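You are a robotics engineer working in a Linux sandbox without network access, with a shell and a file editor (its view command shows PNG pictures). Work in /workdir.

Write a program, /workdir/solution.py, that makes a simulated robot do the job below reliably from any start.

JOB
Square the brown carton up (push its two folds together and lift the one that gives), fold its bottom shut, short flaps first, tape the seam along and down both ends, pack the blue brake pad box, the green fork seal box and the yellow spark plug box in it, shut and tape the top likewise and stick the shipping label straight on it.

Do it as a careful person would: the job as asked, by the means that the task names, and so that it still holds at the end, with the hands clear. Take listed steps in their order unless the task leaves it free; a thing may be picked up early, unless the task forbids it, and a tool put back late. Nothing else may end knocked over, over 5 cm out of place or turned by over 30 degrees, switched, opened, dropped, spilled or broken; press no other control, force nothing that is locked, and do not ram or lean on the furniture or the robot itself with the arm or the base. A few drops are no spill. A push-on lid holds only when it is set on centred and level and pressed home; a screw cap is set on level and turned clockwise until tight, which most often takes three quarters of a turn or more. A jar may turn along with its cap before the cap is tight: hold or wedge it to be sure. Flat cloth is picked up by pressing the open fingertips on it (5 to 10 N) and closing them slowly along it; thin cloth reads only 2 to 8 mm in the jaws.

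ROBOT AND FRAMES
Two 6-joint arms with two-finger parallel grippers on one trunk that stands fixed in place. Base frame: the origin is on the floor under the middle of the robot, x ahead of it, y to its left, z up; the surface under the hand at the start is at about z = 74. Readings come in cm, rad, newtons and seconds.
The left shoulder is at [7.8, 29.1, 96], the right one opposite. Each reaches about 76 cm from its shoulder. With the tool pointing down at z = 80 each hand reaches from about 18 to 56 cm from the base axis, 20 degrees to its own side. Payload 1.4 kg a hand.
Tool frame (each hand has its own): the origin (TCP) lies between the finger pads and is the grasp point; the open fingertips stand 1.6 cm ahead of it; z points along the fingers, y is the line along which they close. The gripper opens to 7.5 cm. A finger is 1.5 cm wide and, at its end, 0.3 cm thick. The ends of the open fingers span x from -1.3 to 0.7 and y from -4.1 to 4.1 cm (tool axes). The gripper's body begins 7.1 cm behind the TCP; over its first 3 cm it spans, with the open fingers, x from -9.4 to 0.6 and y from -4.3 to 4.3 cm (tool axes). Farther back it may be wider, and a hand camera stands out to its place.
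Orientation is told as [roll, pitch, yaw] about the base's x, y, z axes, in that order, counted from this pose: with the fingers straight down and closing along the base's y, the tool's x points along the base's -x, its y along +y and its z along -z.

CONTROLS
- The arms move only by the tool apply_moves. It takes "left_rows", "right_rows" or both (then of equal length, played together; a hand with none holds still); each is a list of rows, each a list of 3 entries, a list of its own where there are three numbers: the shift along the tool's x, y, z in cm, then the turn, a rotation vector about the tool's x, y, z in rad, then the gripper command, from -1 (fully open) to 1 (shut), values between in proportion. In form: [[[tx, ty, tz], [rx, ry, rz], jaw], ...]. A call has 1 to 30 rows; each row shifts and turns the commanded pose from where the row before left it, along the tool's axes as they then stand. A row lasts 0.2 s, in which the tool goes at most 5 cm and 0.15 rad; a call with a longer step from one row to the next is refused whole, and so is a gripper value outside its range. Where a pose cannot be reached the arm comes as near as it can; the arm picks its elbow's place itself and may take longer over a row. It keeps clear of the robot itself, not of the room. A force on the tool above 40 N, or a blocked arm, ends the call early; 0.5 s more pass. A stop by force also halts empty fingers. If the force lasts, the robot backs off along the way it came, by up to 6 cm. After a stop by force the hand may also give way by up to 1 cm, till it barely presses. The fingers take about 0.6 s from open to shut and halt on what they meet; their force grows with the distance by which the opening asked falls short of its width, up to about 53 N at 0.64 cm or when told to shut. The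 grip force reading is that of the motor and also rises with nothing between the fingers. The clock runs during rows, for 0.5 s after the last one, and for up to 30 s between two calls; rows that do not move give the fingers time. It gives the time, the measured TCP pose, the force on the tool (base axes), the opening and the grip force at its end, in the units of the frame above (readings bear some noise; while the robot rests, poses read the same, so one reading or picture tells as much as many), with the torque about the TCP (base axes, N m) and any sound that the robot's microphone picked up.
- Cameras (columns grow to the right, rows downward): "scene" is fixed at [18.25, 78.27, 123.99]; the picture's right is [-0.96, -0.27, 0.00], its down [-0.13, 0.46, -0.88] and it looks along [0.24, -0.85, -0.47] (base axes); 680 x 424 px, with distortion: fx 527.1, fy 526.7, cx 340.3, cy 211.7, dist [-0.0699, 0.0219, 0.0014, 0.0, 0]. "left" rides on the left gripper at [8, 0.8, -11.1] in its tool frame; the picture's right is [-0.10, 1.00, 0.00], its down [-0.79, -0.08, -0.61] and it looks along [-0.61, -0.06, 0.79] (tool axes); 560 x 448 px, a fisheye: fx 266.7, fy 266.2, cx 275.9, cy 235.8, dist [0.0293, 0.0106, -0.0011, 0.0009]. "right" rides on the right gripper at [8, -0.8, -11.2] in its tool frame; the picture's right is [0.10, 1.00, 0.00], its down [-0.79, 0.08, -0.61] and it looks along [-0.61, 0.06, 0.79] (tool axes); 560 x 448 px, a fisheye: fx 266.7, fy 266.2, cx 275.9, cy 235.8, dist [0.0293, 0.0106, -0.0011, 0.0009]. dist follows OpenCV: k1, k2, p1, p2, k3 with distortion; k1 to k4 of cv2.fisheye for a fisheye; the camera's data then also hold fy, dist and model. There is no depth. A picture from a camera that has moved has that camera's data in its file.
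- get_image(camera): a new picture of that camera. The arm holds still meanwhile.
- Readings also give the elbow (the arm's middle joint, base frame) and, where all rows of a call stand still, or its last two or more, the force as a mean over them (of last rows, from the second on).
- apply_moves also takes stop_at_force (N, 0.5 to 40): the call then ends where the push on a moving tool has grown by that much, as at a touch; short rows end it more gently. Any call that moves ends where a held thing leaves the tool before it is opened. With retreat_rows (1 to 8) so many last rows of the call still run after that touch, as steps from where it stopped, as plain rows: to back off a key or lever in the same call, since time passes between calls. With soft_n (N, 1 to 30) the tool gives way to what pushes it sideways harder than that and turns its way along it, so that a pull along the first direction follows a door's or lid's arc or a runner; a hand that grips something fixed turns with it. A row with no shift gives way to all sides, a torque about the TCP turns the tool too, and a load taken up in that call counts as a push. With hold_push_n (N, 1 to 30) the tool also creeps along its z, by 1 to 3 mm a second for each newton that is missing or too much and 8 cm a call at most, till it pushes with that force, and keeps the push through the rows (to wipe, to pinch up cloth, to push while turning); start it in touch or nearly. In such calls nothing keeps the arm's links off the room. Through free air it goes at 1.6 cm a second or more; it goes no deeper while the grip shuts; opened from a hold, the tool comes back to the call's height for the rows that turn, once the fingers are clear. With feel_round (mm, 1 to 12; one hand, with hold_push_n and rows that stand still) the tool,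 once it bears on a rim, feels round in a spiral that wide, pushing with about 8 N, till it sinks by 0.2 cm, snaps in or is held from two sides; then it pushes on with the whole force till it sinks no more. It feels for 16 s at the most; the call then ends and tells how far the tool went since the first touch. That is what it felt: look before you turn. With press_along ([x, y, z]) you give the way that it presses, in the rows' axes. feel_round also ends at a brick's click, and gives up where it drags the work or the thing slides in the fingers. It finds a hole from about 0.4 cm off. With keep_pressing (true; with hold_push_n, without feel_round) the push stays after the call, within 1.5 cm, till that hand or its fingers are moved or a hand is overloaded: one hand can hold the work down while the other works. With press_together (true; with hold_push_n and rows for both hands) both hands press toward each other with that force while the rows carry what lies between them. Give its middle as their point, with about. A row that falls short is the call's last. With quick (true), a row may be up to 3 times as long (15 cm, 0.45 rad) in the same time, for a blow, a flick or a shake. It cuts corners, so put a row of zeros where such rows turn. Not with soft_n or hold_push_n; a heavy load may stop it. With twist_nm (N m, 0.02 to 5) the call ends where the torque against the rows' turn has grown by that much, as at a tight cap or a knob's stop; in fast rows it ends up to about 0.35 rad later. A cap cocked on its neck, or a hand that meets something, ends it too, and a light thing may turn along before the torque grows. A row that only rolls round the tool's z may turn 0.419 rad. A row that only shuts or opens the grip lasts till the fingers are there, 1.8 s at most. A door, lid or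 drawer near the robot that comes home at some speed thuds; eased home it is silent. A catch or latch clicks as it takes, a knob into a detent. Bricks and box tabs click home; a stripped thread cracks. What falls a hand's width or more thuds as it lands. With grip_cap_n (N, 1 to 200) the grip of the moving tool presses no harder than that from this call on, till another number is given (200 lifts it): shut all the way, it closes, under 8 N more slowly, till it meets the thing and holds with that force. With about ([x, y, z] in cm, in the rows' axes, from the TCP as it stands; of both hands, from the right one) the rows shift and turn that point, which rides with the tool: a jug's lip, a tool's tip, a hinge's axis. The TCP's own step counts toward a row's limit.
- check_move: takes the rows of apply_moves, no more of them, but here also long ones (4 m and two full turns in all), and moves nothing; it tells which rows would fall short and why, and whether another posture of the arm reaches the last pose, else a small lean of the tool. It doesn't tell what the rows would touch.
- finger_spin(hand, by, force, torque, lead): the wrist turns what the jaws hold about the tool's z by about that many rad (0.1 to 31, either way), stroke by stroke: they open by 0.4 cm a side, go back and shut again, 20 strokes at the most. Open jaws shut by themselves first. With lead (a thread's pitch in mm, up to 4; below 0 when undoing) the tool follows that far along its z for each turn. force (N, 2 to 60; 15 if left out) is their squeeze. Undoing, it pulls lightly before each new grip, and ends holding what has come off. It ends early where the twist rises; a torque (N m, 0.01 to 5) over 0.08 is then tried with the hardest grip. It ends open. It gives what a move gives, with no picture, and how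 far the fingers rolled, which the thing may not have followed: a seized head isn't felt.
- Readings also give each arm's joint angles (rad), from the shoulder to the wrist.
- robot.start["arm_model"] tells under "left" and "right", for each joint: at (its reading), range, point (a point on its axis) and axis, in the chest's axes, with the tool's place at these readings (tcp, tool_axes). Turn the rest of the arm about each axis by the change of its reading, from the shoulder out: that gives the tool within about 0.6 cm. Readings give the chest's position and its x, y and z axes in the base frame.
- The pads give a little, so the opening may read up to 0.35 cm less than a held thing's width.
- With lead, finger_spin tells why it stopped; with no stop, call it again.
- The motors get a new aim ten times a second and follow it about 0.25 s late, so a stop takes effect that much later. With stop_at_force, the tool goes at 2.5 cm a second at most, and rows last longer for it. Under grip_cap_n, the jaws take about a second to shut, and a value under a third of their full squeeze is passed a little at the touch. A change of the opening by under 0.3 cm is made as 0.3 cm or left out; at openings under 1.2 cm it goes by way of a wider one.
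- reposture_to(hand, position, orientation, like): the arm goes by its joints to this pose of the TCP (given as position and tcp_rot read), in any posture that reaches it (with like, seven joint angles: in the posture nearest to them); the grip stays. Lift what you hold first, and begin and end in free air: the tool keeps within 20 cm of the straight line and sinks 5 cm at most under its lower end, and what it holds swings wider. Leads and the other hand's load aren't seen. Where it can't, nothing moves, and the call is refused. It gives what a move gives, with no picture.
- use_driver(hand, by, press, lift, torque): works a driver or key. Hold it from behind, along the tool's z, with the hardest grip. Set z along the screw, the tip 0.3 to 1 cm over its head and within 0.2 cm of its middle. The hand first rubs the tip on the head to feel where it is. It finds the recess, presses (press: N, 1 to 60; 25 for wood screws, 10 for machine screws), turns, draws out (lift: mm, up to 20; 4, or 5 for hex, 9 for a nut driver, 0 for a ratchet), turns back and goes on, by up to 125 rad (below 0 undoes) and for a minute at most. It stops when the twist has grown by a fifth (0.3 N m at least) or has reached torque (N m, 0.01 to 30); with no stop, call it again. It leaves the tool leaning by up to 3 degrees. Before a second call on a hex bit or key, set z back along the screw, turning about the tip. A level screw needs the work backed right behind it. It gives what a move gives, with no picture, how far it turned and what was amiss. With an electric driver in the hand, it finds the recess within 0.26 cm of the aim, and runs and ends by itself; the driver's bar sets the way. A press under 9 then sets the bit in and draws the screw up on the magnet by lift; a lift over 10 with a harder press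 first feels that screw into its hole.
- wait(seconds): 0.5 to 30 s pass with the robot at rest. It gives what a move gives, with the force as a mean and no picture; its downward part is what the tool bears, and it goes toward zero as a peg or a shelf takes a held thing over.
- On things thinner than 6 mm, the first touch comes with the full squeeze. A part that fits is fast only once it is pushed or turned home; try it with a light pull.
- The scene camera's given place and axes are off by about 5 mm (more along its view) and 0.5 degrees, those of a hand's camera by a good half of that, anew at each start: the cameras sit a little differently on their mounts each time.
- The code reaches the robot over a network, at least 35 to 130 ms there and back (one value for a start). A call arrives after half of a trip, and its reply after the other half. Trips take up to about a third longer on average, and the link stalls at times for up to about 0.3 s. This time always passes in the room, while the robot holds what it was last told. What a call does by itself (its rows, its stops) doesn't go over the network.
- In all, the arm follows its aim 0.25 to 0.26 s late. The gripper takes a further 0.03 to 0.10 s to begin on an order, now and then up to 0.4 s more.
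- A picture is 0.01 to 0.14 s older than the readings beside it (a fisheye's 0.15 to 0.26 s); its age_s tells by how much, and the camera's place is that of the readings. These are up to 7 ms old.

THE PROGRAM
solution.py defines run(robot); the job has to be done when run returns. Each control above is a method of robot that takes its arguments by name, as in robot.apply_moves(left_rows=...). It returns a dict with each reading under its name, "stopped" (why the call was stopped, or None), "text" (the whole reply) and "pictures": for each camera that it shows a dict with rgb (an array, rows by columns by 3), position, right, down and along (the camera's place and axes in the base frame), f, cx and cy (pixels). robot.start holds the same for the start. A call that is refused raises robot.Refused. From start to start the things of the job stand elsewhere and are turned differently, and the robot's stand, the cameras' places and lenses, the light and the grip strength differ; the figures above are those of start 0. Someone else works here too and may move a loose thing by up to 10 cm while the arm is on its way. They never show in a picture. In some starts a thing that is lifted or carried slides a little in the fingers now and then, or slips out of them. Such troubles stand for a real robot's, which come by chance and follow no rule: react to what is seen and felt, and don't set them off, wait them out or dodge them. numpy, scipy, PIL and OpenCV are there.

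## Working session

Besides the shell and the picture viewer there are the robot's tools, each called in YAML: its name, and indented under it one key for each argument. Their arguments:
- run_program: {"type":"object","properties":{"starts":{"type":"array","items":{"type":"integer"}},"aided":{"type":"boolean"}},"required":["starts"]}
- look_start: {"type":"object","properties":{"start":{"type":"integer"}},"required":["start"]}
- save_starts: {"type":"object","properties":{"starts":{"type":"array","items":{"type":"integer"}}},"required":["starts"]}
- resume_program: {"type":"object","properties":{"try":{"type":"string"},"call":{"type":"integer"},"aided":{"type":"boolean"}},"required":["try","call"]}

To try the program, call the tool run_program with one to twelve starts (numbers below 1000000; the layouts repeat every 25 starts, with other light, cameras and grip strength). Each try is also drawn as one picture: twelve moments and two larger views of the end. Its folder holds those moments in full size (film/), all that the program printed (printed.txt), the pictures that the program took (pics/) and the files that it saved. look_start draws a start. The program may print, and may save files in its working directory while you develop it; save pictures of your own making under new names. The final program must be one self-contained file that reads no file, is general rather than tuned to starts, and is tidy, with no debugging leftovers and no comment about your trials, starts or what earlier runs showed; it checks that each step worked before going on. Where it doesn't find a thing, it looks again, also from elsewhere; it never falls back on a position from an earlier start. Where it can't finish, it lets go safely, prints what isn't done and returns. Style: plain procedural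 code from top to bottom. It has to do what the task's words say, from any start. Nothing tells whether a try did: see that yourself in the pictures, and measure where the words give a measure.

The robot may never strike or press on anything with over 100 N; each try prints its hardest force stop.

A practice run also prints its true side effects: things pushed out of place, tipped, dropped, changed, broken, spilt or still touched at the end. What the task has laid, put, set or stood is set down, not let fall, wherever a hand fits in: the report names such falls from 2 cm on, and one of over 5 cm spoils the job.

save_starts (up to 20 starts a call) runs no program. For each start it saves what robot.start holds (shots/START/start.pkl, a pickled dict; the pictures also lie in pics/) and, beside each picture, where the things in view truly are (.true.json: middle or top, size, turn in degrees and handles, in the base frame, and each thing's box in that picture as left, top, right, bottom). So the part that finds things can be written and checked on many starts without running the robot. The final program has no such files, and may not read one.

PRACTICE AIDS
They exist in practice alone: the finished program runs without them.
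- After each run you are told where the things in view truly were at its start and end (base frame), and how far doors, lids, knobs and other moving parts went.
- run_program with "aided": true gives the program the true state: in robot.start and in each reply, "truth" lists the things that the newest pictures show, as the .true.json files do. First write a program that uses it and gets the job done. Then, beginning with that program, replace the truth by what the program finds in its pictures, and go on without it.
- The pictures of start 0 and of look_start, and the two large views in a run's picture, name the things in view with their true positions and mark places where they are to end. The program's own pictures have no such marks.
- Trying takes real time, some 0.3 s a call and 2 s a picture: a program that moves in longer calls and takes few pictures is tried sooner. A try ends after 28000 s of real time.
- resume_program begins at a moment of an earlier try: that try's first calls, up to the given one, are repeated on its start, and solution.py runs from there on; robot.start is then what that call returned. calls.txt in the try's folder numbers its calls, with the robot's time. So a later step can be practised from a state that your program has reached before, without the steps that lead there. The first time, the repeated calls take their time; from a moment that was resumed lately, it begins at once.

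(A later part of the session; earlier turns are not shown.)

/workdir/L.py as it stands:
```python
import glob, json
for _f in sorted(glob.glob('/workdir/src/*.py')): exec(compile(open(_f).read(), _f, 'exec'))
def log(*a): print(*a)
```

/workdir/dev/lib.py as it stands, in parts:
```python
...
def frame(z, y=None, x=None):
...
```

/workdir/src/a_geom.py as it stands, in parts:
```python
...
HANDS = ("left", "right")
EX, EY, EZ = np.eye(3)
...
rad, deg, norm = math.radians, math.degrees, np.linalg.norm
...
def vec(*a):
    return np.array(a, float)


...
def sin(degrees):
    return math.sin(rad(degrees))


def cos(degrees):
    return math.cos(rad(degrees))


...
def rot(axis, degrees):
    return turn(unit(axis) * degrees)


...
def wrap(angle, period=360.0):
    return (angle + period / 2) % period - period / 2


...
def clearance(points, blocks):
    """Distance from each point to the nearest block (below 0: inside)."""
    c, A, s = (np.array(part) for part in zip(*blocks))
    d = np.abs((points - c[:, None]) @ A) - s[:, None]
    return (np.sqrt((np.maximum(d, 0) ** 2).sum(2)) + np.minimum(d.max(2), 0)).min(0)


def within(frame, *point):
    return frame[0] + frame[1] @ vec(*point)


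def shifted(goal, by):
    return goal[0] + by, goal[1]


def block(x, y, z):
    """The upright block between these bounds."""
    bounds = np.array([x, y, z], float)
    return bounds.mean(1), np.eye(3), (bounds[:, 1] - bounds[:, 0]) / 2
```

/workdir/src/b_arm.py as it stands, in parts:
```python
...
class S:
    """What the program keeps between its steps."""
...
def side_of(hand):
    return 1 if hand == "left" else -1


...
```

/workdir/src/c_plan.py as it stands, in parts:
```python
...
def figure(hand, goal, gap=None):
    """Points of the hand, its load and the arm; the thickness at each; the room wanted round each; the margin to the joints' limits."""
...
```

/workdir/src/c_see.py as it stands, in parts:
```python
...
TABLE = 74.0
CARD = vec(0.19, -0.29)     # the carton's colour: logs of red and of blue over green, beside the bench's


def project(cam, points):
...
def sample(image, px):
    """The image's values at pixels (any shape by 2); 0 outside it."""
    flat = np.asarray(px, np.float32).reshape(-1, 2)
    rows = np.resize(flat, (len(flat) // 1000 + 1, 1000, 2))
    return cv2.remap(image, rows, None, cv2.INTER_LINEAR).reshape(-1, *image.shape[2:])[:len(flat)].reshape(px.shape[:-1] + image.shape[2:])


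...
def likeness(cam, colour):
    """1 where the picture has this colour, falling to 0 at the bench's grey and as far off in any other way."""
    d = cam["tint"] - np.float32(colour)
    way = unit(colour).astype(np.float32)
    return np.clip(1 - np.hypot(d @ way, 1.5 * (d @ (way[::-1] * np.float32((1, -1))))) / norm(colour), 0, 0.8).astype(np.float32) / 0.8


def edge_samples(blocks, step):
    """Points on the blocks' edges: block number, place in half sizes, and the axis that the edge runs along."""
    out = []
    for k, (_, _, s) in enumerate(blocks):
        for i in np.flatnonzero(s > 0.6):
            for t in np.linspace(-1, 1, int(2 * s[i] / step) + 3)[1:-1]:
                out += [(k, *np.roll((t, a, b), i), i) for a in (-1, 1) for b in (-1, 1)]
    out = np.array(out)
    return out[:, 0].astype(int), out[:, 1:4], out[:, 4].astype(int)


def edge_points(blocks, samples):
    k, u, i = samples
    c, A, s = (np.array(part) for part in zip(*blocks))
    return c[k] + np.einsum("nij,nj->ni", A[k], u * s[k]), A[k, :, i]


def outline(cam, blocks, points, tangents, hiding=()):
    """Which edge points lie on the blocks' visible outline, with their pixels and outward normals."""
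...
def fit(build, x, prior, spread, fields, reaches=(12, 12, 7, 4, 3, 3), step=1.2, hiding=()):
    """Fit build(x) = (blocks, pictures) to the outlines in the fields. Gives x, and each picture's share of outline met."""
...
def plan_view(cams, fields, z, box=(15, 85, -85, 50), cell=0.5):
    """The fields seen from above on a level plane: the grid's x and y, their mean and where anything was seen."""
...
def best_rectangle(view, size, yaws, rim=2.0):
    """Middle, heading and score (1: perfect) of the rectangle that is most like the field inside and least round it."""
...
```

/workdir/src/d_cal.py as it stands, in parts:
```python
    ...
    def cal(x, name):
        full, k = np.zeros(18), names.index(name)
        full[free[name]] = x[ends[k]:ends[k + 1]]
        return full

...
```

```bash
cd /workdir; python3 - <<'E'
s=open('src/a_geom.py').read()
s=s.replace('''def shifted(goal, by):''','''def upright(x, y, yaw, z):
    return vec(x, y, z), rot(EZ, yaw)


def carried(frame, blocks):
    return [(within(frame, *c), frame[1] @ A, s) for c, A, s in blocks]


def corners(*blocks):
    return np.vstack([c + (np.array(list(itertools.product((-1, 1), repeat=3))) * s) @ A.T for c, A, s in blocks])


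def swung(goal, hinge, axis, angle):
    Q = rot(axis, angle)
    return hinge + Q @ (goal[0] - hinge), Q @ goal[1]


def shifted(goal, by):''')
open('src/a_geom.py','w').write(s)
s=open('src/c_see.py').read()
s=s.replace('''def edge_samples(blocks, step):''','''def hued(cam, hue, width=22):
    """1 where the picture has a strong colour of this hue."""
    a, b = cam["tint"][..., 0], cam["tint"][..., 1]
    off = np.abs(wrap(np.degrees(np.arctan2(b, a)) - hue))
    return (np.clip((width - off) / 10 + 0.5, 0, 1) * np.clip((np.hypot(a, b) - 0.15) / 0.25, 0, 1)).astype(np.float32)


def edge_samples(blocks, step):''')
s=s.replace('''CARD = vec(0.19, -0.29)     # the carton's colour: logs of red and of blue over green, beside the bench's
''','''CARD = vec(0.19, -0.29)     # the carton's colour: logs of red and of blue over green, beside the bench's
RED, ORANGE = -2, -38       # hues: the directions of such colours
''')
open('src/c_see.py','w').write(s)
E
cat > src/d_find.py <<'E'


# ---------------------------------------------------------------- finding the gun, the boxes and the label

# The gun's axes: origin in its roller, x from the handle to the nose, y toward the roll, z along the roller.
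GUN = [block((-15.7, -5.1), (0.6, 11.1), (-2.9, 2.9)), block((-6, 1.2), (-1.2, 3.5), (-2.9, 2.9)), block((-29.4, -15), (1.9, 4.5), (-1.6, 1.6))]
HUB = vec(-10.4, 5.85, 2.4)
GUN_RED = [block((-29.4, -16.2), (2.1, 4.3), (-1.45, 1.45))] + [(HUB, rot(EZ, a), vec(3.7, 0.72, 0.05)) for a in np.arange(0, 180, 22.5)]
BOXES = {"blue": (133, vec(9.5, 5.0, 2.8)), "green": (-151, vec(7.5, 5.6, 2.6)), "yellow": (-85, vec(9.0, 2.6, 2.6))}
TRAY_FLOOR, LABEL_HIGH, LABEL = TABLE + 0.4, TABLE + 7.5, vec(11.4, 7.6)


def refine(cams, fields, blocks, x, z, reaches=(12, 8, 5, 3, 3), step=0.8, hiding=()):
    """x, y and heading of a thing that stands level, and the best share of its outline that a picture shows there."""
    x, shares = fit(lambda x: (carried(upright(*x, z), blocks), cams), x, vec(*x), (1.5, 1.5, 8), fields, reaches, step, hiding)
    return x, shares.max()


def around(x, y, reach):
    return x - reach, x + reach, y - reach, y + reach


def find_gun(cams, zone):
    """x, y and heading of the gun on the bench, or None."""
    fields = [hued(cam, RED, 17) for cam in cams]
    (x, y, yaw), score = best_rectangle(plan_view(cams, fields, TABLE + 3.8, zone), (13, 3), range(0, 180, 5), 1.5)
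    both = [vec(*within(upright(x, y, a, 0), 22.8, -3.2, 0)[:2], a) for a in (yaw, yaw - 180)]
    hub = lambda x: within(upright(*x, TABLE + 2.9), *HUB) + 2 * np.vstack([np.eye(3), -np.eye(3)]) * (1, 1, 0)
    x = max(both, key=lambda x: sum(sample(field, project(cam, hub(x))).sum() for cam, field in zip(cams, fields)))
    x, share = refine(cams, fields, GUN_RED, x, TABLE + 2.9, (20, 12, 8, 5, 3, 3))
    log("gun", x, round(float(score), 2), round(float(share), 2))
    return x if share > 0.45 else None


def find_tray(cams, zone):
    """The block that the tray and the boxes in it take up."""
    X, Y, value, seen = plan_view(cams, [hued(cam, ORANGE, 12) for cam in cams], TABLE + 1.2, zone)
    count, parts, stats, _ = cv2.connectedComponentsWithStats(np.uint8(seen & (value > 0.5)))
    if count < 2 or stats[1:, 4].max() < 300:
        return None
    part = parts == 1 + stats[1:, 4].argmax()
    (x, y), size, yaw = cv2.minAreaRect(np.float32(np.column_stack([X[part], Y[part]])))
    log("tray", vec(x, y, yaw), vec(*size))
    return vec(x, y, TABLE + 0.7), rot(EZ, yaw), vec(size[0] / 2 + 0.25, size[1] / 2 + 0.25, 0.7)


def find_box(cams, name, zone, floor=TRAY_FLOOR):
    """x, y and heading of a box, or None. Its top is coloured but for a white band along one side."""
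    hue, size = BOXES[name]
    own = [cv2.morphologyEx(hued(cam, hue, 14 if name == "yellow" else 25), cv2.MORPH_CLOSE, np.ones((5, 5))) for cam in cams]
    x, score = best_rectangle(plan_view(cams, own, floor + size[2], zone, 0.25), size[:2] * (1, 0.7), range(0, 180, 5), 0.8)
    fields = [np.maximum(mine, np.clip(1 - hued(cam, ORANGE, 25) - bench(cam), 0, 1)) for cam, mine in zip(cams, own)]
    x, share = refine(cams, fields, [(np.zeros(3), np.eye(3), size / 2)], x, floor + size[2] / 2, step=0.5)
    log(name, x, round(float(score), 2), round(float(share), 2))
    return x if share > 0.45 and score > 0.1 else None


def bench(cam):
    """1 where the picture is grey and no brighter than the bench."""
    light, grey = cam["rgb"][..., 1].astype(np.float32), np.clip((0.25 - norm(cam["tint"], axis=2)) / 0.1, 0, 1)
    level = np.percentile(light[(grey > 0.9) & (cam["free"] > 0) & (light > 90)], 75)
    return np.float32(grey * np.clip((1.1 - light / level) / 0.05, 0, 1) * np.clip((light / level - 0.5) / 0.2, 0, 1))


def whiteness(cam):
    light = cv2.morphologyEx(cam["rgb"].min(2), cv2.MORPH_CLOSE, np.ones((5, 5))).astype(np.float32)
    return np.clip((light - 90) / 130, 0, 1)


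def find_label(cams, zone):
    """x, y and heading of the label on its dark feeder (away from the end that overhangs), or None."""
    dark = [np.float32(np.clip((135.0 - cam["rgb"].max(2)) / 30, 0, 1) * (norm(cam["tint"], axis=2) < 0.45)) for cam in cams]
    X, Y, value, seen = plan_view(cams, dark, LABEL_HIGH, zone)
    light = plan_view(cams, [whiteness(cam) for cam in cams], LABEL_HIGH, zone)[2]
    u, v = np.mgrid[-20:21, -20:21] * 0.5
    best = (-np.inf,)
    for yaw in range(-60, 61, 4):
        a, b = u * cos(yaw) + v * sin(yaw), np.abs(v * cos(yaw) - u * sin(yaw))
        inside, rim = (np.abs(a) < 5.2) & (b < 3.3), (a > -2.8) & (a < 7.8) & (b < 5.6) & ((a > 6.2) | (b > 4.3))
        score = np.minimum(*(cv2.filter2D(np.float32(f * seen), -1, np.float32(k / k.sum()), borderType=cv2.BORDER_CONSTANT) for f, k in ((light, inside), (value, rim))))
        k = np.unravel_index(score.argmax(), score.shape)
        best = max(best, (score[k], X[k], Y[k], yaw))
    x, share = refine(cams, [whiteness(cam) for cam in cams], [(np.zeros(3), np.eye(3), vec(*LABEL, 0.02) / 2)], best[1:], LABEL_HIGH, (8, 5, 3, 3), 0.5)
    log("label", x, round(float(best[0]), 2), round(float(share), 2))
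    return x if share > 0.45 and best[0] > 0.5 else None
E
cat >> L.py <<'E'
def load(f):
    c=pickle.load(open(f,'rb')); rgb=c['rgb'].astype(np.float32)
    c['tint']=np.log((rgb[...,[0,2]]+10)/(rgb[...,[1]]+10))-c['white']; c['free']=c['free'].astype(np.float32); return c
def draw(c,blocks,col=(0,255,0),im=None,k=2):
    if im is None: im=cv2.resize(c['rgb'][:,:,::-1],None,fx=k,fy=k,interpolation=cv2.INTER_CUBIC)
    P,T=edge_points(blocks,edge_samples(blocks,0.4))
    i,px,n=outline(c,blocks,P,T)
    for p in px: cv2.circle(im,tuple(np.round((p+0.5)*k-0.5).astype(int)),1,col,-1)
    return im
E
cat > f1.py <<'E'
from L import *
import time
ims=[]
for d in sorted(glob.glob('runs/066*')):
    C={f:load(f'{d}/p_{f}.pkl') for f in ('park_left','park_right','a_left','b_left','a_right','b_right')}
    T={}; [T.update(c['truth']) for c in C.values()]
    flat=pickle.load(open(d+'/ck_cal.pkl','rb'))[2]['flat']; off=flat[:2]-T['brown carton']['centre'][:2]
    def log(*a): print('   ',*a[2:],end='')
    import L; L.log=log
    for f in ('park_right','a_right','b_right'):
        t0=time.time(); x=find_gun([C[f]],(20,80,-95,-25)); t=T['red tape gun']; o=vec(*t['centre'])-rot(EZ,t['yaw'])@vec(-14.07,5.03,0)
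        print(d[-3:],f,'gun',None if x is None else (vec(*(x[:2]-o[:2]-off),wrap(x[2]-t['yaw']))),'%.1fs'%(time.time()-t0))
        if f=='a_right' and x is not None: ims.append(draw(C[f],carried(upright(*x,76.9),GUN_RED))[:560,200:900])
    for f in ('park_left','a_left'):
        b=find_tray([C[f]],(15,75,-20,50)); print(d[-3:],f,'tray',None if b is None else b[0][:2]-T['orange spares tray']['centre'][:2]-off)
        im=None
        for n in BOXES:
            t=[v for k,v in T.items() if k.startswith(n)][0]; x=find_box([C[f]],n,(20,70,-20,45))
            print(d[-3:],f,n,None if x is None else vec(*(x[:2]-t['centre'][:2]-off),wrap(x[2]-t['yaw'],180)))
            if x is not None: im=draw(C[f],[(*upright(*x,74.4+BOXES[n][1][2]/2),BOXES[n][1]/2)],im=im)
        if f=='a_left': ims.append(im[:560,200:900])
    for f in ('park_left','a_left','b_left'):
        t=T['shipping label']; x=find_label([C[f]],(40,78,-20,35))
        print(d[-3:],f,'label',None if x is None else vec(*(x[:2]-t['centre'][:2]-off),wrap(x[2]-t['yaw']-90)))
cv2.imwrite('/tmp/m.png',cv2.resize(np.vstack([np.hstack(ims[0::2]),np.hstack(ims[1::2])]),None,fx=0.65,fy=0.65,interpolation=cv2.INTER_AREA))
E
python3 f1.py
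```

```text
    0.53 0.85106 park_right gun [-0.41 -0.28 -1.35] 0.1s
    0.9 0.54106 a_right gun [-0.22 -0.03 -0.97] 0.1s
    0.89 0.59106 b_right gun [-0.2  -0.04 -0.92] 0.1s
    [23.31 16.9 ]106 park_left tray [0.56 1.23]
    0.87 0.95106 park_left blue [ 1.15  0.53 -1.01]
    0.76 0.6106 park_left green [ 0.83  0.84 -6.68]
    0.78 0.48106 park_left yellow [ 0.91  0.76 -2.59]
    [23.83 16.35]106 a_left tray [0.65 0.31]
    0.84 0.99106 a_left blue [ 0.83  0.34 -0.09]
    0.85 0.75106 a_left green [ 0.84  0.24 -1.5 ]
    0.89 0.76106 a_left yellow [ 1.03  0.23 -1.07]
    0.88 0.8106 park_left label [ 0.54  0.56 -1.94]
    0.92 0.96106 a_left label [ 0.56  0.22 -0.38]
    0.98 0.95106 b_left label [ 0.41 -0.1  -1.01]
    0.83 0.76114 park_right gun [ 0.05 -0.49 -1.4 ] 0.1s
    0.73 0.75114 a_right gun [ 0.15 -0.08 -0.49] 0.1s
    0.81 0.66114 b_right gun [0.43 0.66 1.44] 0.1s
    [23.49 16.48]114 park_left tray [-0.81  0.22]
    0.83 0.99114 park_left blue [-0.35 -0.1  -2.23]
    0.79 0.66114 park_left green [-0.34  0.23 -0.02]
    0.82 0.63114 park_left yellow [-0.27  0.05 -1.77]
    [23.81 16.74]114 a_left tray [-0.36 -0.06]
    0.87 0.96114 a_left blue [-0.18 -0.04  0.07]
    0.85 0.92114 a_left green [-0.14 -0.01 -1.49]
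    0.86 0.92114 a_left yellow [-0.02  0.03  0.15]
    0.64 0.18114 park_left label None
    0.72 0.98114 a_left label [-0.52 -0.04 -0.4 ]
    0.53 1.0114 b_left label [-0.36 -0.07 -0.22]
    0.75 0.8118 park_right gun [0.31 0.39 0.53] 0.1s
    0.67 0.66118 a_right gun [ 0.01 -0.09 -0.66] 0.1s
    0.61 0.72118 b_right gun [0.41 0.73 1.49] 0.1s
    [23.5 16. ]118 park_left tray [-0.49 -0.  ]
    0.96 1.0118 park_left blue [ 0.08 -0.05  0.52]
    0.96 0.57118 park_left green [0.14 0.05 0.44]
    0.87 0.55118 park_left yellow [-0.1  -0.12 -0.53]
    [23.5 16. ]118 a_left tray [-0.49 -0.  ]
    0.9 0.91118 a_left blue [ 0.07 -0.05  0.16]
    0.95 0.68118 a_left green [0.04 0.01 0.39]
    0.87 0.58118 a_left yellow [ 0.16 -0.11 -0.31]
    0.75 1.0118 park_left label [-0.37  0.08  0.26]
    0.7 1.0118 a_left label [-0.25  0.1   0.45]
    0.99 1.0118 b_left label [-0.19  0.11  0.19]
    0.93 0.68124 park_right gun [ 0.12  0.06 -0.3 ] 0.1s
    0.64 0.7124 a_right gun [ 0.08 -0.13 -0.28] 0.1s
    0.86 0.65124 b_right gun [ 0.06 -0.15 -0.9 ] 0.1s
    [15.96 23.91]124 park_left tray [-0.02  0.23]
    0.93 0.65124 park_left blue [ 0.2   0.04 -0.39]
    0.94 0.66124 park_left green [ 0.38  0.18 -0.08]
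    0.86 0.45124 park_left yellow [ 0.06  0.09 -1.34]
    [16.17 23.94]124 a_left tray [-0.07  0.01]
    0.94 0.99124 a_left blue [ 0.19 -0.04 -0.16]
    0.94 0.51124 a_left green [0.32 0.14 0.3 ]
    0.92 0.45124 a_left yellow [-0.02  0.01 -1.29]
    0.8 0.99124 park_left label [-0.15  0.09  0.25]
    0.96 0.97124 a_left label [-0.28 -0.09  0.21]
    0.95 1.0124 b_left label [-0.02 -0.21  0.26]
```

View /tmp/m.png

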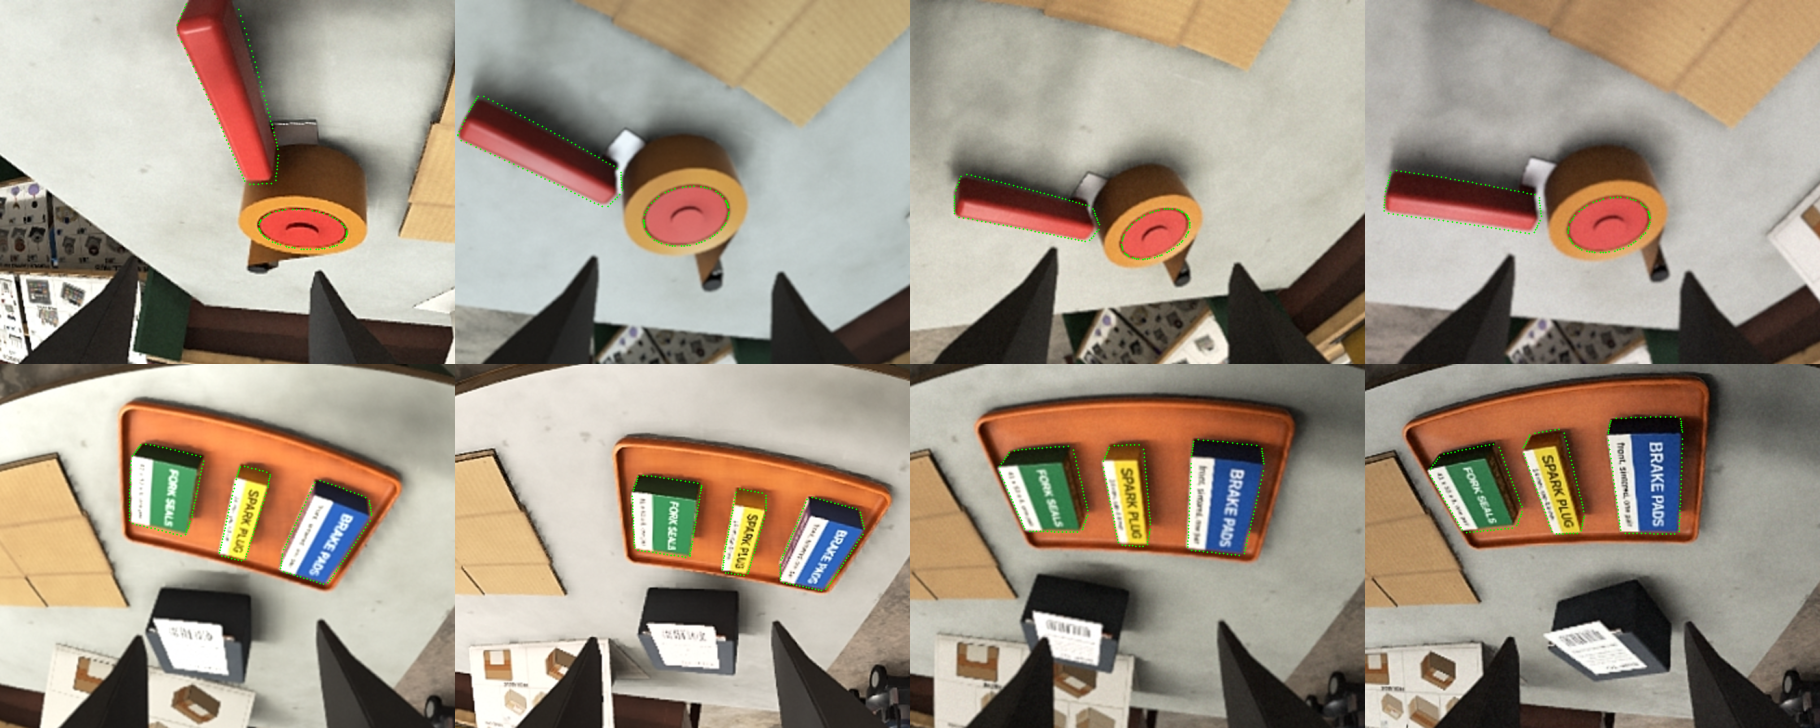

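```bash
cd /workdir; grep -l "fold_pair(" dev/*; for r in 042 043; do cut -c1-210 runs/${r}_start1/log.txt | head -12; done; for r in 046 047 048 049; do echo $r; cut -c1-150 runs/${r}_start1/log.txt | grep -v '!!' | head -18; done
```

```text
dev/e13.py
plan fold the flaps 0.86 -18:[[-29, -8, -69, 0], [33, -13, 22, -2]] 47:[[-29, -8, -70, 0], [33, -12, 23, -2]] 94:[[-28, -6, -70, 0], [33, -12, 23, -2]] 135:[[-25, 2, -69, 1], [24, -8, 14, -3]]
ready  #110 [34.4, -18.3, 86.6] -67.0 90 fb=1 ft=1 lt=1 lw=83 L[36.6 -3.6 96.8] e[0.  0.1 0.1] F[-3  3 -1] g0.0 R[ 46.2 -29.5  97.1] e[ 0.  -0.1  0.3] F[ 2  0 -1] g0.0
a33    #111 [31.2, -18.3, 86.6] -42.0 90 bb=-3 fb=-4 lb=10 rb=9 lt=1 lw=56 L[37.3 -8.2 95.9] e[-0.7  0.7 -0.3] F[-6  6 -1] g0.0 R[ 46.2 -24.   97. ] e[ 0.5 -0.1  0.3] F[ 4 -3  1] g0.0
a84    #112 [34.1, -15.9, 86.6] -27.0 90 bb=-5 fb=-7 lb=8 rb=2 bt=-2 ft=-1 lw=19 L[ 38.6 -13.1  95.1] e[-0.5 -0.1  2.6] F[-3  4 10] g0.0 R[ 43.1 -21.6  91.9] e[ 0.1 -0.3 -0.6] F[ 4 -3  0] g0.0
a135   #113 [34.9, -17.9, 86.6] -15.0 90 fb=-1 lb=2 rb=1 lt=1 lw=14 L[ 37.1 -12.7  90.1] e[-0.3 -0.9  2.7] F[-1  0 12] g0.0 R[ 42.3 -22.8  87.6] e[0.3 0.4 0.4] F[-3  0  6] g0.0
held   #114 [34.9, -17.9, 86.6] -15.0 90 fb=-1 lb=2 rb=1 lt=1 lw=14 L[ 37.  -12.6  90. ] e[-0.4 -0.8  2.7] F[-1  0 12] g0.0 R[ 42.4 -22.8  87.6] e[0.3 0.3 0.4] F[-4  1  5] g0.0
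free   #115 [41.7, -24.5, 88.1] 10.0 98 bb=1 lb=1 rb=1 lt=1 lw=46 L[37.6 -8.7 95.9] e[-0.4  0.3 -0.1] F[ 2 -2  2] g0.0 R[ 45.6 -23.4  96.6] e[-0.   0.4 -0. ] F[-4  1 -2] g0.0
checkpoint short call 115
pinch left [30.91 -6.01] 1.0
pinch  #111 [34.4, -18.3, 86.6] -67.0 90 ft=1 lt=1 lw=83 L[ 32.4 -14.2  96.5] e[ 0.1 -0.1  0.1] F[-4  5  0] g0.3 R[ 27.7 -43.6  98.8] e[0.1 0.6 0.3] F[-2  0 -1] g7.5
plan fold the flap 1.0 -18:[[13, -6, 103, 5]] 47:[[15, -3, 111, 5]] 94:[[23, -16, 110, 4]] 135:[[22, -16, 108, 4]]
ready  #114 [34.5, -18.3, 86.7] -67.0 90 ft=1 lt=1 lw=83 L[ 32.4 -14.2  96.5] e[ 0.2 -0.1  0.1] F[-3  3  1] g0.3 R[ 42.8 -30.6  97. ] e[0.  0.1 0.1] F[3 0 1] g0.0
a7     #115 [34.5, -18.2, 86.6] -67.0 90 rb=8 ft=1 lt=1 lw=84 L[ 32.4 -14.2  96.5] e[ 0.1 -0.   0.1] F[-3  4 -1] g0.3 R[ 42.4 -28.3  96.9] e[0.3 0.1 0. ] F[ 4 -2  1] g0.0
a33    #116 [34.5, -18.2, 86.6] -67.0 90 rb=22 lt=1 lw=87 L[ 32.4 -14.2  96.5] e[ 0.1 -0.   0.1] F[-2  4  0] g0.3 R[ 41.8 -26.3  96.5] e[0.4 0.1 0.4] F[ 4 -3  4] g0.0
a58    #117 [34.6, -18.0, 86.6] -66.0 90 fb=-1 rb=32 bt=1 lt=1 lw=96 L[ 32.4 -14.   96.5] e[0.1 0.1 0.1] F[-3  5  0] g0.3 R[ 44.5 -23.9  94.7] e[ 0.4 -0.5  0.3] F[ 2 -5  4] g0.0
a84    #118 [35.0, -17.4, 86.6] -65.0 90 fb=-2 rb=38 bt=2 ft=-2 lt=1 lw=96 L[ 32.5 -13.6  96.5] e[0.2 0.5 0.1] F[-3  4  2] g0.3 R[ 48.1 -21.5  93.2] e[ 1.3 -1.6  0.9] F[ 1 -6  6] g0.0
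a109   #119 [35.1, -17.3, 86.6] -64.0 90 fb=-2 rb=42 bt=3 ft=-2 lt=1 lw=96 L[ 32.6 -13.5  96.5] e[0.3 0.7 0.1] F[-2  5  1] g0.3 R[ 49.5 -20.8  92.5] e[ 2.1 -1.2  2.7] F[-1 -5 11] g0.0
a135   #120 [35.2, -17.2, 86.6] -64.0 90 fb=-3 rb=45 bt=4 ft=-2 lt=1 lw=96 L[ 32.6 -13.5  96.5] e[0.3 0.7 0.1] F[-3  4  1] g0.3 R[ 50.8 -21.1  91.3] e[ 3.  -0.3  3.7] F[-1 -1 12] g0.0
held   #121 [35.2, -17.2, 86.7] -64.0 90 fb=-2 rb=46 bt=4 ft=-2 lt=1 lw=96 L[ 32.6 -13.5  96.5] e[0.3 0.7 0.1] F[-3  5  0] g0.3 R[ 51.  -21.2  91.2] e[ 3.2 -0.3  3.6] F[ 0 -2 11] g0.0
free   #122 [34.7, -17.4, 86.6] -65.0 90 fb=-1 rb=29 bt=1 lt=1 lw=96 L[ 32.4 -13.5  96.5] e[0.1 0.6 0.1] F[-2  2 -1] g0.3 R[ 44.3 -23.7  94.7] e[0.6 0.  0.1] F[ 1 -1 -1] g0.0
046
pinch right [-29.31   8.15] -1 0.6598726568314073
pinch  #134 [35.2, -17.8, 86.6] -67.0 90 bb=-1 rb=75 bt=2 ft=-2 lt=1 lw=88 L[27.6 36.4 98.6] e[-0.   0.2  0.1] F[2 1 2] g7.5 R[ 38.5 -26.5  96.7] e[0.
plan fold the flap 0.73 -18:[[-30, -27, 52, 2]] 32:[[-30, -27, 52, 2]] 70:[[-30, -27, 52, 2]] 102:[[-30, -27, 53, 2]] 128:[[-26, -20, 9, 2]]
a40    #138 [35.3, -17.9, 86.6] -67.0 90 bb=-1 lb=30 rb=75 bt=1 ft=-1 lt=1 lw=87 L[37.  -7.7 94.8] e[-0.3  1.4 -1.2] F[-3  8  2] g0.0 R[ 38.5 -26.5  9
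a90    #139 [35.3, -18.0, 86.6] -67.0 90 bb=-1 lb=83 rb=75 bt=1 ft=-1 lt=1 lw=87 L[ 38.2 -11.3  92.1] e[0.6 1.1 0.4] F[0 5 8] g0.0 R[ 38.5 -26.5  96.7
a128   #140 [35.3, -18.0, 86.6] -67.0 90 bb=-1 lb=121 rb=75 bt=1 ft=-1 lt=1 lw=87 L[ 37.9 -10.8  89. ] e[-0.  -0.4  0.6] F[-3  1  2] g0.0 R[ 38.5 -26.
held30 #141 [35.3, -18.0, 86.6] -67.0 90 bb=-1 lb=132 rb=75 bt=1 ft=-1 lt=1 lw=88 L[ 37.7 -10.3  88.3] e[-0.2  0.1 -0.1] F[-2  0  3] g0.0 R[ 38.5 -26.
a50    #142 [35.3, -18.0, 86.6] -67.0 90 bb=-1 lb=80 rb=75 bt=1 ft=-1 lt=1 lw=88 L[ 37.7 -10.   95.4] e[0.1 0.1 0. ] F[ 2 -2  0] g0.0 R[ 38.5 -26.6  9
end    #146 [35.4, -18.0, 86.6] -67.0 90 bb=-1 fb=-1 lb=79 rb=75 lw=88 L[26.4 36.4 98.1] e[-1.2  0.2 -0.4] F[2 0 0] g7.5 R[ 27.4 -43.6  98.8] e[-0.1  
checkpoint short2 call 146
047
pinch left [44.35  6.02] -1 1.0
pinch  #154 [35.3, -18.0, 86.6] -67.0 90 fb=-1 lb=79 rb=75 bt=1 lt=1 lw=87 L[47.8 -8.8 96.8] e[ 0.  -0.1  0.1] F[ 3 -2  0] g0.3 R[ 27.4 -43.5  98.7] e
plan fold the flap 1.0 -18:[[14, -23, 1, 0]] 23:[[14, -23, 1, 0]] 51:[[14, -23, 2, 0]] 74:[[14, -23, 2, 0]] 92:[[12, -24, 5, 0]]
a15    #159 [36.3, -17.8, 86.7] -66.0 90 bb=1 fb=7 lb=80 rb=75 bt=1 lt=1 lw=88 L[48.4 -8.2 96.8] e[0.6 0.5 0.1] F[4 0 0] g0.3 R[ 36.3 -18.5  97.3] e[ 
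a30    #160 [37.4, -17.7, 86.7] -65.0 90 bb=3 fb=11 lb=80 rb=75 bt=1 lt=1 lw=89 L[48.9 -7.8 96.8] e[1.1 1.  0.1] F[4 1 0] g0.3 R[ 37.4 -18.   96.5] e[
a50    #161 [38.7, -17.3, 86.7] -63.0 90 bb=4 fb=13 lb=80 rb=75 bt=2 ft=-1 lt=1 lw=89 L[49.7 -7.1 96.8] e[1.9 1.7 0.1] F[ 5  1 -1] g0.3 R[ 38.6 -17.4 
a70    #162 [40.4, -16.7, 86.6] -60.0 90 bb=6 fb=13 lb=80 rb=75 bt=2 ft=-8 lt=1 lw=89 L[50.6 -6.1 96.8] e[2.8 2.6 0.1] F[7 1 0] g0.3 R[ 40.3 -16.6  95
a92    #163 [40.8, -16.4, 86.6] -60.0 90 bb=6 fb=14 lb=80 rb=76 bt=2 ft=-5 lt=1 lw=89 L[50.9 -5.8 96.7] e[3.1 2.9 0. ] F[7 3 1] g0.3 R[ 40.  -17.1  92
held8  #164 [40.8, -16.4, 86.6] -60.0 90 bb=7 fb=16 lb=82 rb=77 bt=2 ft=-6 lt=1 lw=89 L[50.9 -5.8 96.7] e[3.1 3.  0. ] F[6 3 0] g0.3 R[ 40.3 -17.   92
a30    #165 [37.2, -17.9, 87.3] -65.0 92 bb=4 fb=6 lb=80 rb=75 lt=1 lw=89 L[48.8 -7.8 96.9] e[1.1 0.9 0.2] F[2 0 0] g0.3 R[ 36.4 -17.8  96.4] e[-0.8 -
end    #169 [36.7, -17.9, 86.6] -67.0 90 fb=4 lb=79 rb=75 lw=90 L[26.5 36.2 98.1] e[-1.1  0.1 -0.4] F[2 0 1] g7.5 R[ 27.4 -43.8  98.8] e[-0.2  0.5  0.
checkpoint long1 call 169
048
pinch left [31.73  6.02] -1 1.0
pinch  #154 [35.5, -18.0, 86.7] -67.0 90 bb=-1 lb=79 rb=75 bt=1 lt=1 lw=87 L[ 33.5 -14.1  97. ] e[ 0.2 -0.2  0.6] F[1 0 0] g0.3 R[ 27.4 -43.5  98.7] e
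plan fold the flap 1.0 -18:[[17, -10, 105, 3]] 42:[[18, -3, 113, 3]] 92:[[19, 1, 116, 3]] 134:[[7, -1, 114, 3]] 168:[[-2, -3, 113, 3]]
a70    #158 [35.3, -17.9, 86.7] -67.0 90 bb=-1 lb=79 rb=75 bt=1 lt=1 lw=87 L[ 33.3 -14.1  97.1] e[-0.  -0.2  0.6] F[ 0 -1  0] g0.3 R[ 45.2 -19.8  93.8
a120   #159 [35.3, -17.9, 86.7] -67.0 90 bb=-1 lb=79 rb=118 bt=1 lt=1 lw=87 L[ 33.3 -14.   97.1] e[ 0.  -0.2  0.6] F[ 0 -1  0] g0.3 R[ 45.1 -19.9  88.
a140   #160 [35.3, -18.0, 86.8] -67.0 91 bb=-1 fb=-1 lb=79 rb=134 bt=1 lt=1 lw=87 L[ 33.4 -14.1  97.1] e[ 0.  -0.2  0.7] F[ 0 -1  0] g0.3 R[ 45.7 -21.
a155   #161 [35.2, -18.0, 86.8] -68.0 91 bb=-1 fb=-1 lb=79 rb=146 bt=1 lt=1 lw=87 L[ 33.3 -14.1  97.1] e[ 0.  -0.2  0.7] F[ 0 -1  1] g0.3 R[ 46.2 -22.
a168   #162 [35.0, -18.4, 86.9] -69.0 91 bb=-1 fb=-1 lb=79 rb=157 bt=1 lt=1 lw=87 L[ 33.3 -14.3  97.2] e[ 0.  -0.4  0.8] F[ 0 -2 -2] g0.3 R[ 46.8 -23.
held8  #163 [34.9, -18.6, 87.0] -69.0 91 bb=-1 fb=-1 lb=79 rb=157 lt=1 lw=87 L[ 33.3 -14.5  97.3] e[-0.  -0.6  0.9] F[ 2 -3 -1] g0.3 R[ 46.8 -23.9  86
a50    #164 [34.8, -18.3, 86.9] -68.0 91 bb=-1 fb=-1 lb=79 rb=111 lt=1 lw=87 L[ 33.2 -14.2  97.2] e[-0.2 -0.4  0.8] F[ 1 -1 -1] g0.3 R[ 46.  -21.9  95
end    #169 [35.2, -16.4, 86.6] -74.0 90 bb=-1 lb=79 rb=99 lw=87 L[26.5 36.3 98.3] e[-1.1  0.2 -0.3] F[1 0 2] g7.3 R[ 27.6 -43.6  98.8] e[0.  0.7 0.3]
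checkpoint short3 call 169
049
gun    #180 [35.2, -16.4, 86.6] -74.0 90 bb=-1 rb=99 bt=1 lw=87 R[ 48.2 -53.5  79.3] e[-0.1  0.  -0.2] F[ 0  0 -7] g2.2
crimp right 1 [10.17  7.38  3.1 ] 0.9316571885035582
k1     #193 [35.2, -16.4, 86.6] -74.0 90 bb=-1 lb=86 rb=95 bt=1 lt=1 lw=87 R[36.8 -7.  91.6] e[-0.1 -0.1  0.6] F[1 1 2] g6.0
k2     #194 [35.2, -16.4, 86.6] -74.0 90 bb=-1 lb=119 rb=95 bt=1 lt=1 lw=88 R[36.9 -6.9 88.4] e[-0.  -0.1  0.6] F[0 0 3] g6.0
k3     #195 [35.1, -16.3, 86.6] -75.0 90 bb=-1 lb=132 rb=95 bt=1 lt=1 lw=87 R[36.8 -6.6 88.2] e[-0.  -0.1  0.2] F[-3 -4  0] g3.7
k4     #196 [35.0, -16.4, 86.6] -75.0 90 bb=-1 lb=152 rb=95 bt=1 lt=1 lw=87 R[36.6 -5.9 88.1] e[ 0. -0. -0.] F[0 1 0] g2.0
held6  #197 [35.0, -16.4, 86.6] -75.0 90 bb=-1 lb=152 rb=95 bt=1 lt=1 lw=87 L[26.2 36.3 98.1] e[-1.3  0.2 -0.4] F[1 0 0] g7.3 R[36.6 -5.9 88.1] e[ 0. 
free   #199 [34.8, -15.8, 86.6] -77.0 90 bb=-1 lb=95 rb=95 bt=1 lt=1 lw=87 R[36.9 -6.9 94.4] e[ 0.  -0.  -0.5] F[ 0  0 -2] g6.0
checkpoint short4 call 200
plan fold the flaps 0.4 -15:[[-19, -33, -141, -1], [22, -31, 110, 0]] 0:[[-22, -30, -149, 0], [14, -32, 114, 0]] 30:[[-33, -10, -152, 0], [18, -35, 11
ready  #206 [34.8, -16.2, 86.6] -78.0 90 lb=91 rb=95 lt=1 lw=87 L[ 52.2 -13.   98.4] e[ 0.2 -0.2  0.4] F[-1  1  1] g0.0 R[ 32.6 -16.4  97.6] e[ 0.1 -0
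a15    #207 [35.0, -16.5, 86.6] -73.0 90 bb=9 fb=8 lb=91 rb=95 bt=2 lt=1 lw=87 L[ 49.9 -13.3  98.4] e[0.8 0.3 0.7] F[-2  5 -1] g0.0 R[ 34.9 -16.1  97.
a40    #208 [36.1, -16.2, 86.6] -73.0 90 bb=33 fb=8 lb=91 rb=95 bt=9 lt=1 lw=87 L[ 48.  -14.1  97.2] e[0.7 0.3 1.2] F[ 7 -2  5] g0.0 R[ 35.9 -16.7  94
a65    #209 [36.9, -16.0, 86.6] -73.0 90 bb=56 fb=2 lb=91 rb=95 bt=6 ft=-2 lt=1 lw=88 L[ 47.  -14.3  95.2] e[ 1.1 -0.1  1.3] F[ 7 -3  5] g0.0 R[ 36.7 
a90    #210 [38.9, -15.9, 86.6] -71.0 90 bb=72 fb=2 lb=91 rb=95 bt=12 ft=-9 lt=1 lw=89 L[ 47.1 -13.8  93.8] e[2.5 0.1 1.5] F[ 6 -4  4] g0.0 R[ 38.7 -1
held6  #211 [39.0, -15.9, 86.6] -71.0 90 bb=72 fb=2 lb=91 rb=95 bt=12 ft=-9 lt=1 lw=89 L[ 47.1 -13.8  93.8] e[2.5 0.1 1.5] F[ 6 -4  4] g0.0 R[ 38.7 -1
free   #212 [37.9, -16.3, 86.6] -70.0 90 bb=42 fb=1 lb=91 rb=95 lt=1 lw=87 L[ 47.8 -14.3  97.3] e[-0.1  0.   0.6] F[-5  4 -2] g0.0 R[ 36.9 -15.5  96.7
end    #214 [38.8, -14.8, 86.6] -68.0 90 bb=41 fb=1 lb=91 rb=95 lw=88 L[26.9 36.2 98.2] e[-0.7  0.1 -0.3] F[2 0 1] g7.5 R[ 27.5 -44.3  98.5] e[-0. -0.
```

```bash
cd /workdir; ls runs/0{41,49,56,57,58,64}*/p_*.pkl | tr '\n' ' '; cat > f2.py <<'E'
from L import *
fs=['runs/041_start1/p_left.pkl','runs/041_start1/p_right.pkl','runs/041_start1/p_scene.pkl','runs/064_start1/p_b_l.pkl','runs/066_start114/p_a_left.pkl']
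ims=[]
for f in fs:
    c=load(f); a,b=c['tint'][...,0],c['tint'][...,1]
    hue=np.degrees(np.arctan2(b,a)); sat=np.hypot(a,b)
    m=(hue>-80)&(hue<-30)&(sat>0.2)
    print(f,np.histogram(hue[m],bins=np.arange(-80,-29,5))[0],np.percentile(sat[m],[5,25,50,75,95]))
    fld=np.clip((15-np.abs(hue+59))/8+0.5,0,1)*np.clip((sat-0.08)/0.2,0,1)
    g=lambda x:cv2.resize(np.uint8(x),(420,336),interpolation=cv2.INTER_AREA)
    ims.append(np.vstack([g(c['rgb'][:,:,::-1]),g(np.dstack([fld*255]*3)),g(np.dstack([likeness(c,CARD)*255]*3))]))
cv2.imwrite('/tmp/m.png',np.hstack(ims[:4]))
E
python3 f2.py
```

```text
runs/041_start1/p_left.pkl runs/041_start1/p_right.pkl runs/041_start1/p_scene.pkl runs/056_start1/p_a.pkl runs/057_start1/p_a.pkl runs/057_start1/p_ar.pkl runs/057_start1/p_b.pkl runs/057_start1/p_br.pkl runs/057_start1/p_c.pkl runs/057_start1/p_cl.pkl runs/057_start1/p_cr.pkl runs/058_start1/p_a.pkl runs/058_start1/p_b.pkl runs/058_start1/p_c.pkl runs/058_start1/p_cl.pkl runs/064_start1/p_a_l.pkl runs/064_start1/p_a_r.pkl runs/064_start1/p_a_s.pkl runs/064_start1/p_b_l.pkl runs/064_start1/p_b_r.pkl runs/064_start1/p_b_s.pkl runs/064_start1/p_c_l.pkl runs/064_start1/p_d_l.pkl runs/064_start1/p_d_r.pkl runs/041_start1/p_left.pkl [ 133  147  281  665 1461 2961 3022 2008 2553 2123] [0.24 0.34 0.41 0.68 0.85]
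runs/041_start1/p_right.pkl [  106    95    85   420  1311 12629 23030  2039   542   413] [0.26 0.34 0.38 0.39 0.55]
runs/041_start1/p_scene.pkl [   96    83    82   301  2345 13610 11635  2837  1313   914] [0.25 0.35 0.4  0.43 0.79]
runs/064_start1/p_b_l.pkl [  221   231   510  2245 22124 30535 13817  5718  2079   766] [0.3  0.38 0.41 0.49 0.59]
runs/066_start114/p_a_left.pkl [  122   682   436 12992  2384  3735  5438  3320  3123   963] [0.25 0.29 0.35 0.77 0.99]ls: cannot access 'runs/049*/p_*.pkl': No such file or directory
```

View /tmp/m.png

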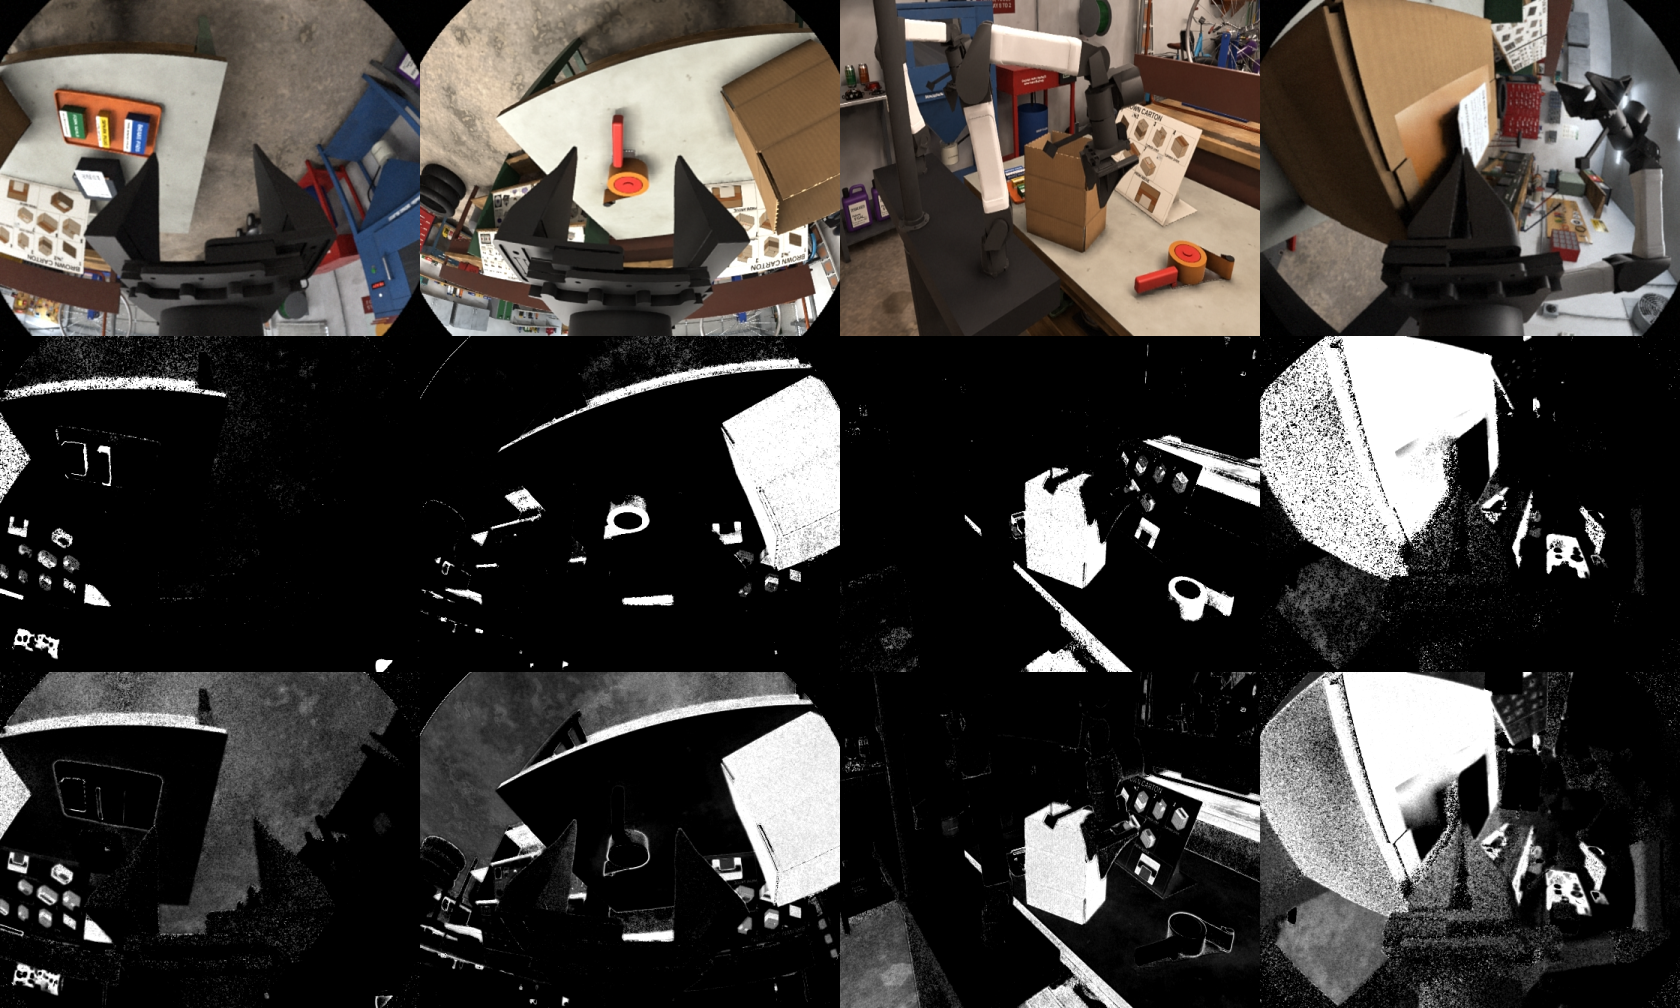

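```bash
cd /workdir; cat > pr2.py <<'E'
from L import *
out=pickle.load(open('runs/062_start1/probe.pkl','rb'))
for h in HANDS: S.cal[h]=np.zeros(18); S.held[h]=np.zeros((0,3)); S.gap[h]=7.5
F,G=[],[]
for m,a,p,t in out:
    first=re.search(r'(\w+) hand would fall short: row (\d+)[^(]*\(row (\d+): ([^;]*);',t)
    if first and first.group(1)!=m: continue
    k=int(first.group(2))-2 if first else len(p)
    def d(g):
        P,th=figure(m,g)[:2]; P=P[th==0]
        return clearance(P,[block((3,9),(30*side_of(m)-3,30*side_of(m)+3),(89,98))]).min()
    if first and 'body' in first.group(4): F.append(d(p[k]))
    if k>0: G.append(min(d(g) for g in p[:k]))
print(np.sort(F).round(1)); print(np.sort(G)[:25].round(1))
E
python3 pr2.py; cat dev/e22.py | head -30; grep -n "END\|holder" r9.py | head -20
```

```text
[ 0.1  0.6  0.7  0.7  1.3  1.4  1.5  1.6  1.7  1.9  1.9  2.   2.   2.3  2.4  2.4  2.7  2.9  3.1  3.1  3.9 11.6 23.  24.2]
[-0.1  1.   1.2  1.3  1.5  1.6  1.7  1.8  1.8  1.9  2.1  2.1  2.2  2.2  2.2  2.6  2.7  2.7  2.8  2.8  2.9  2.9  2.9  3.1  3.2]

def run(robot):
    restore(robot)
    pl = standing(42.07, -14.54, 102.5, 12.6); shape = (92.5, (0,) * 4, (0, 92, 0, 95))
    S.room['carton'] = panels(pl, *shape)
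    shape = crease(pl, shape, NEAR)
    if S.robot.start['time'] > 1 and 'brown carton' in truth():
        pl, sq = true_standing(); log(pl[0], sq)
    shape = crease(pl, shape, FAR)
    if S.robot.start['time'] > 1 and 'brown carton' in truth():
        pl, sq = true_standing(); log(pl[0], sq)
    checkpoint('creased', pl=pl)
    press_shut(pl, shape)
    gun = gun_at(40, -62, 30)
    take_gun(gun, WORK_GRIP)
    checkpoint('shut', pl=pl)
    shot('scene', 'a')
8:END = LONG / 2 + BOARD + ROLLER
19:        G=[taping(pl,*a) for a in ((END,-5,gam),(END+0.5,ROLLER+0.5,gam))]
31:    st=min(ease('right',taping(pl,*a),ROBOT+table,2.2) for a in ((-END-2,-5.5,0),(-END,ROLLER,0)))
```

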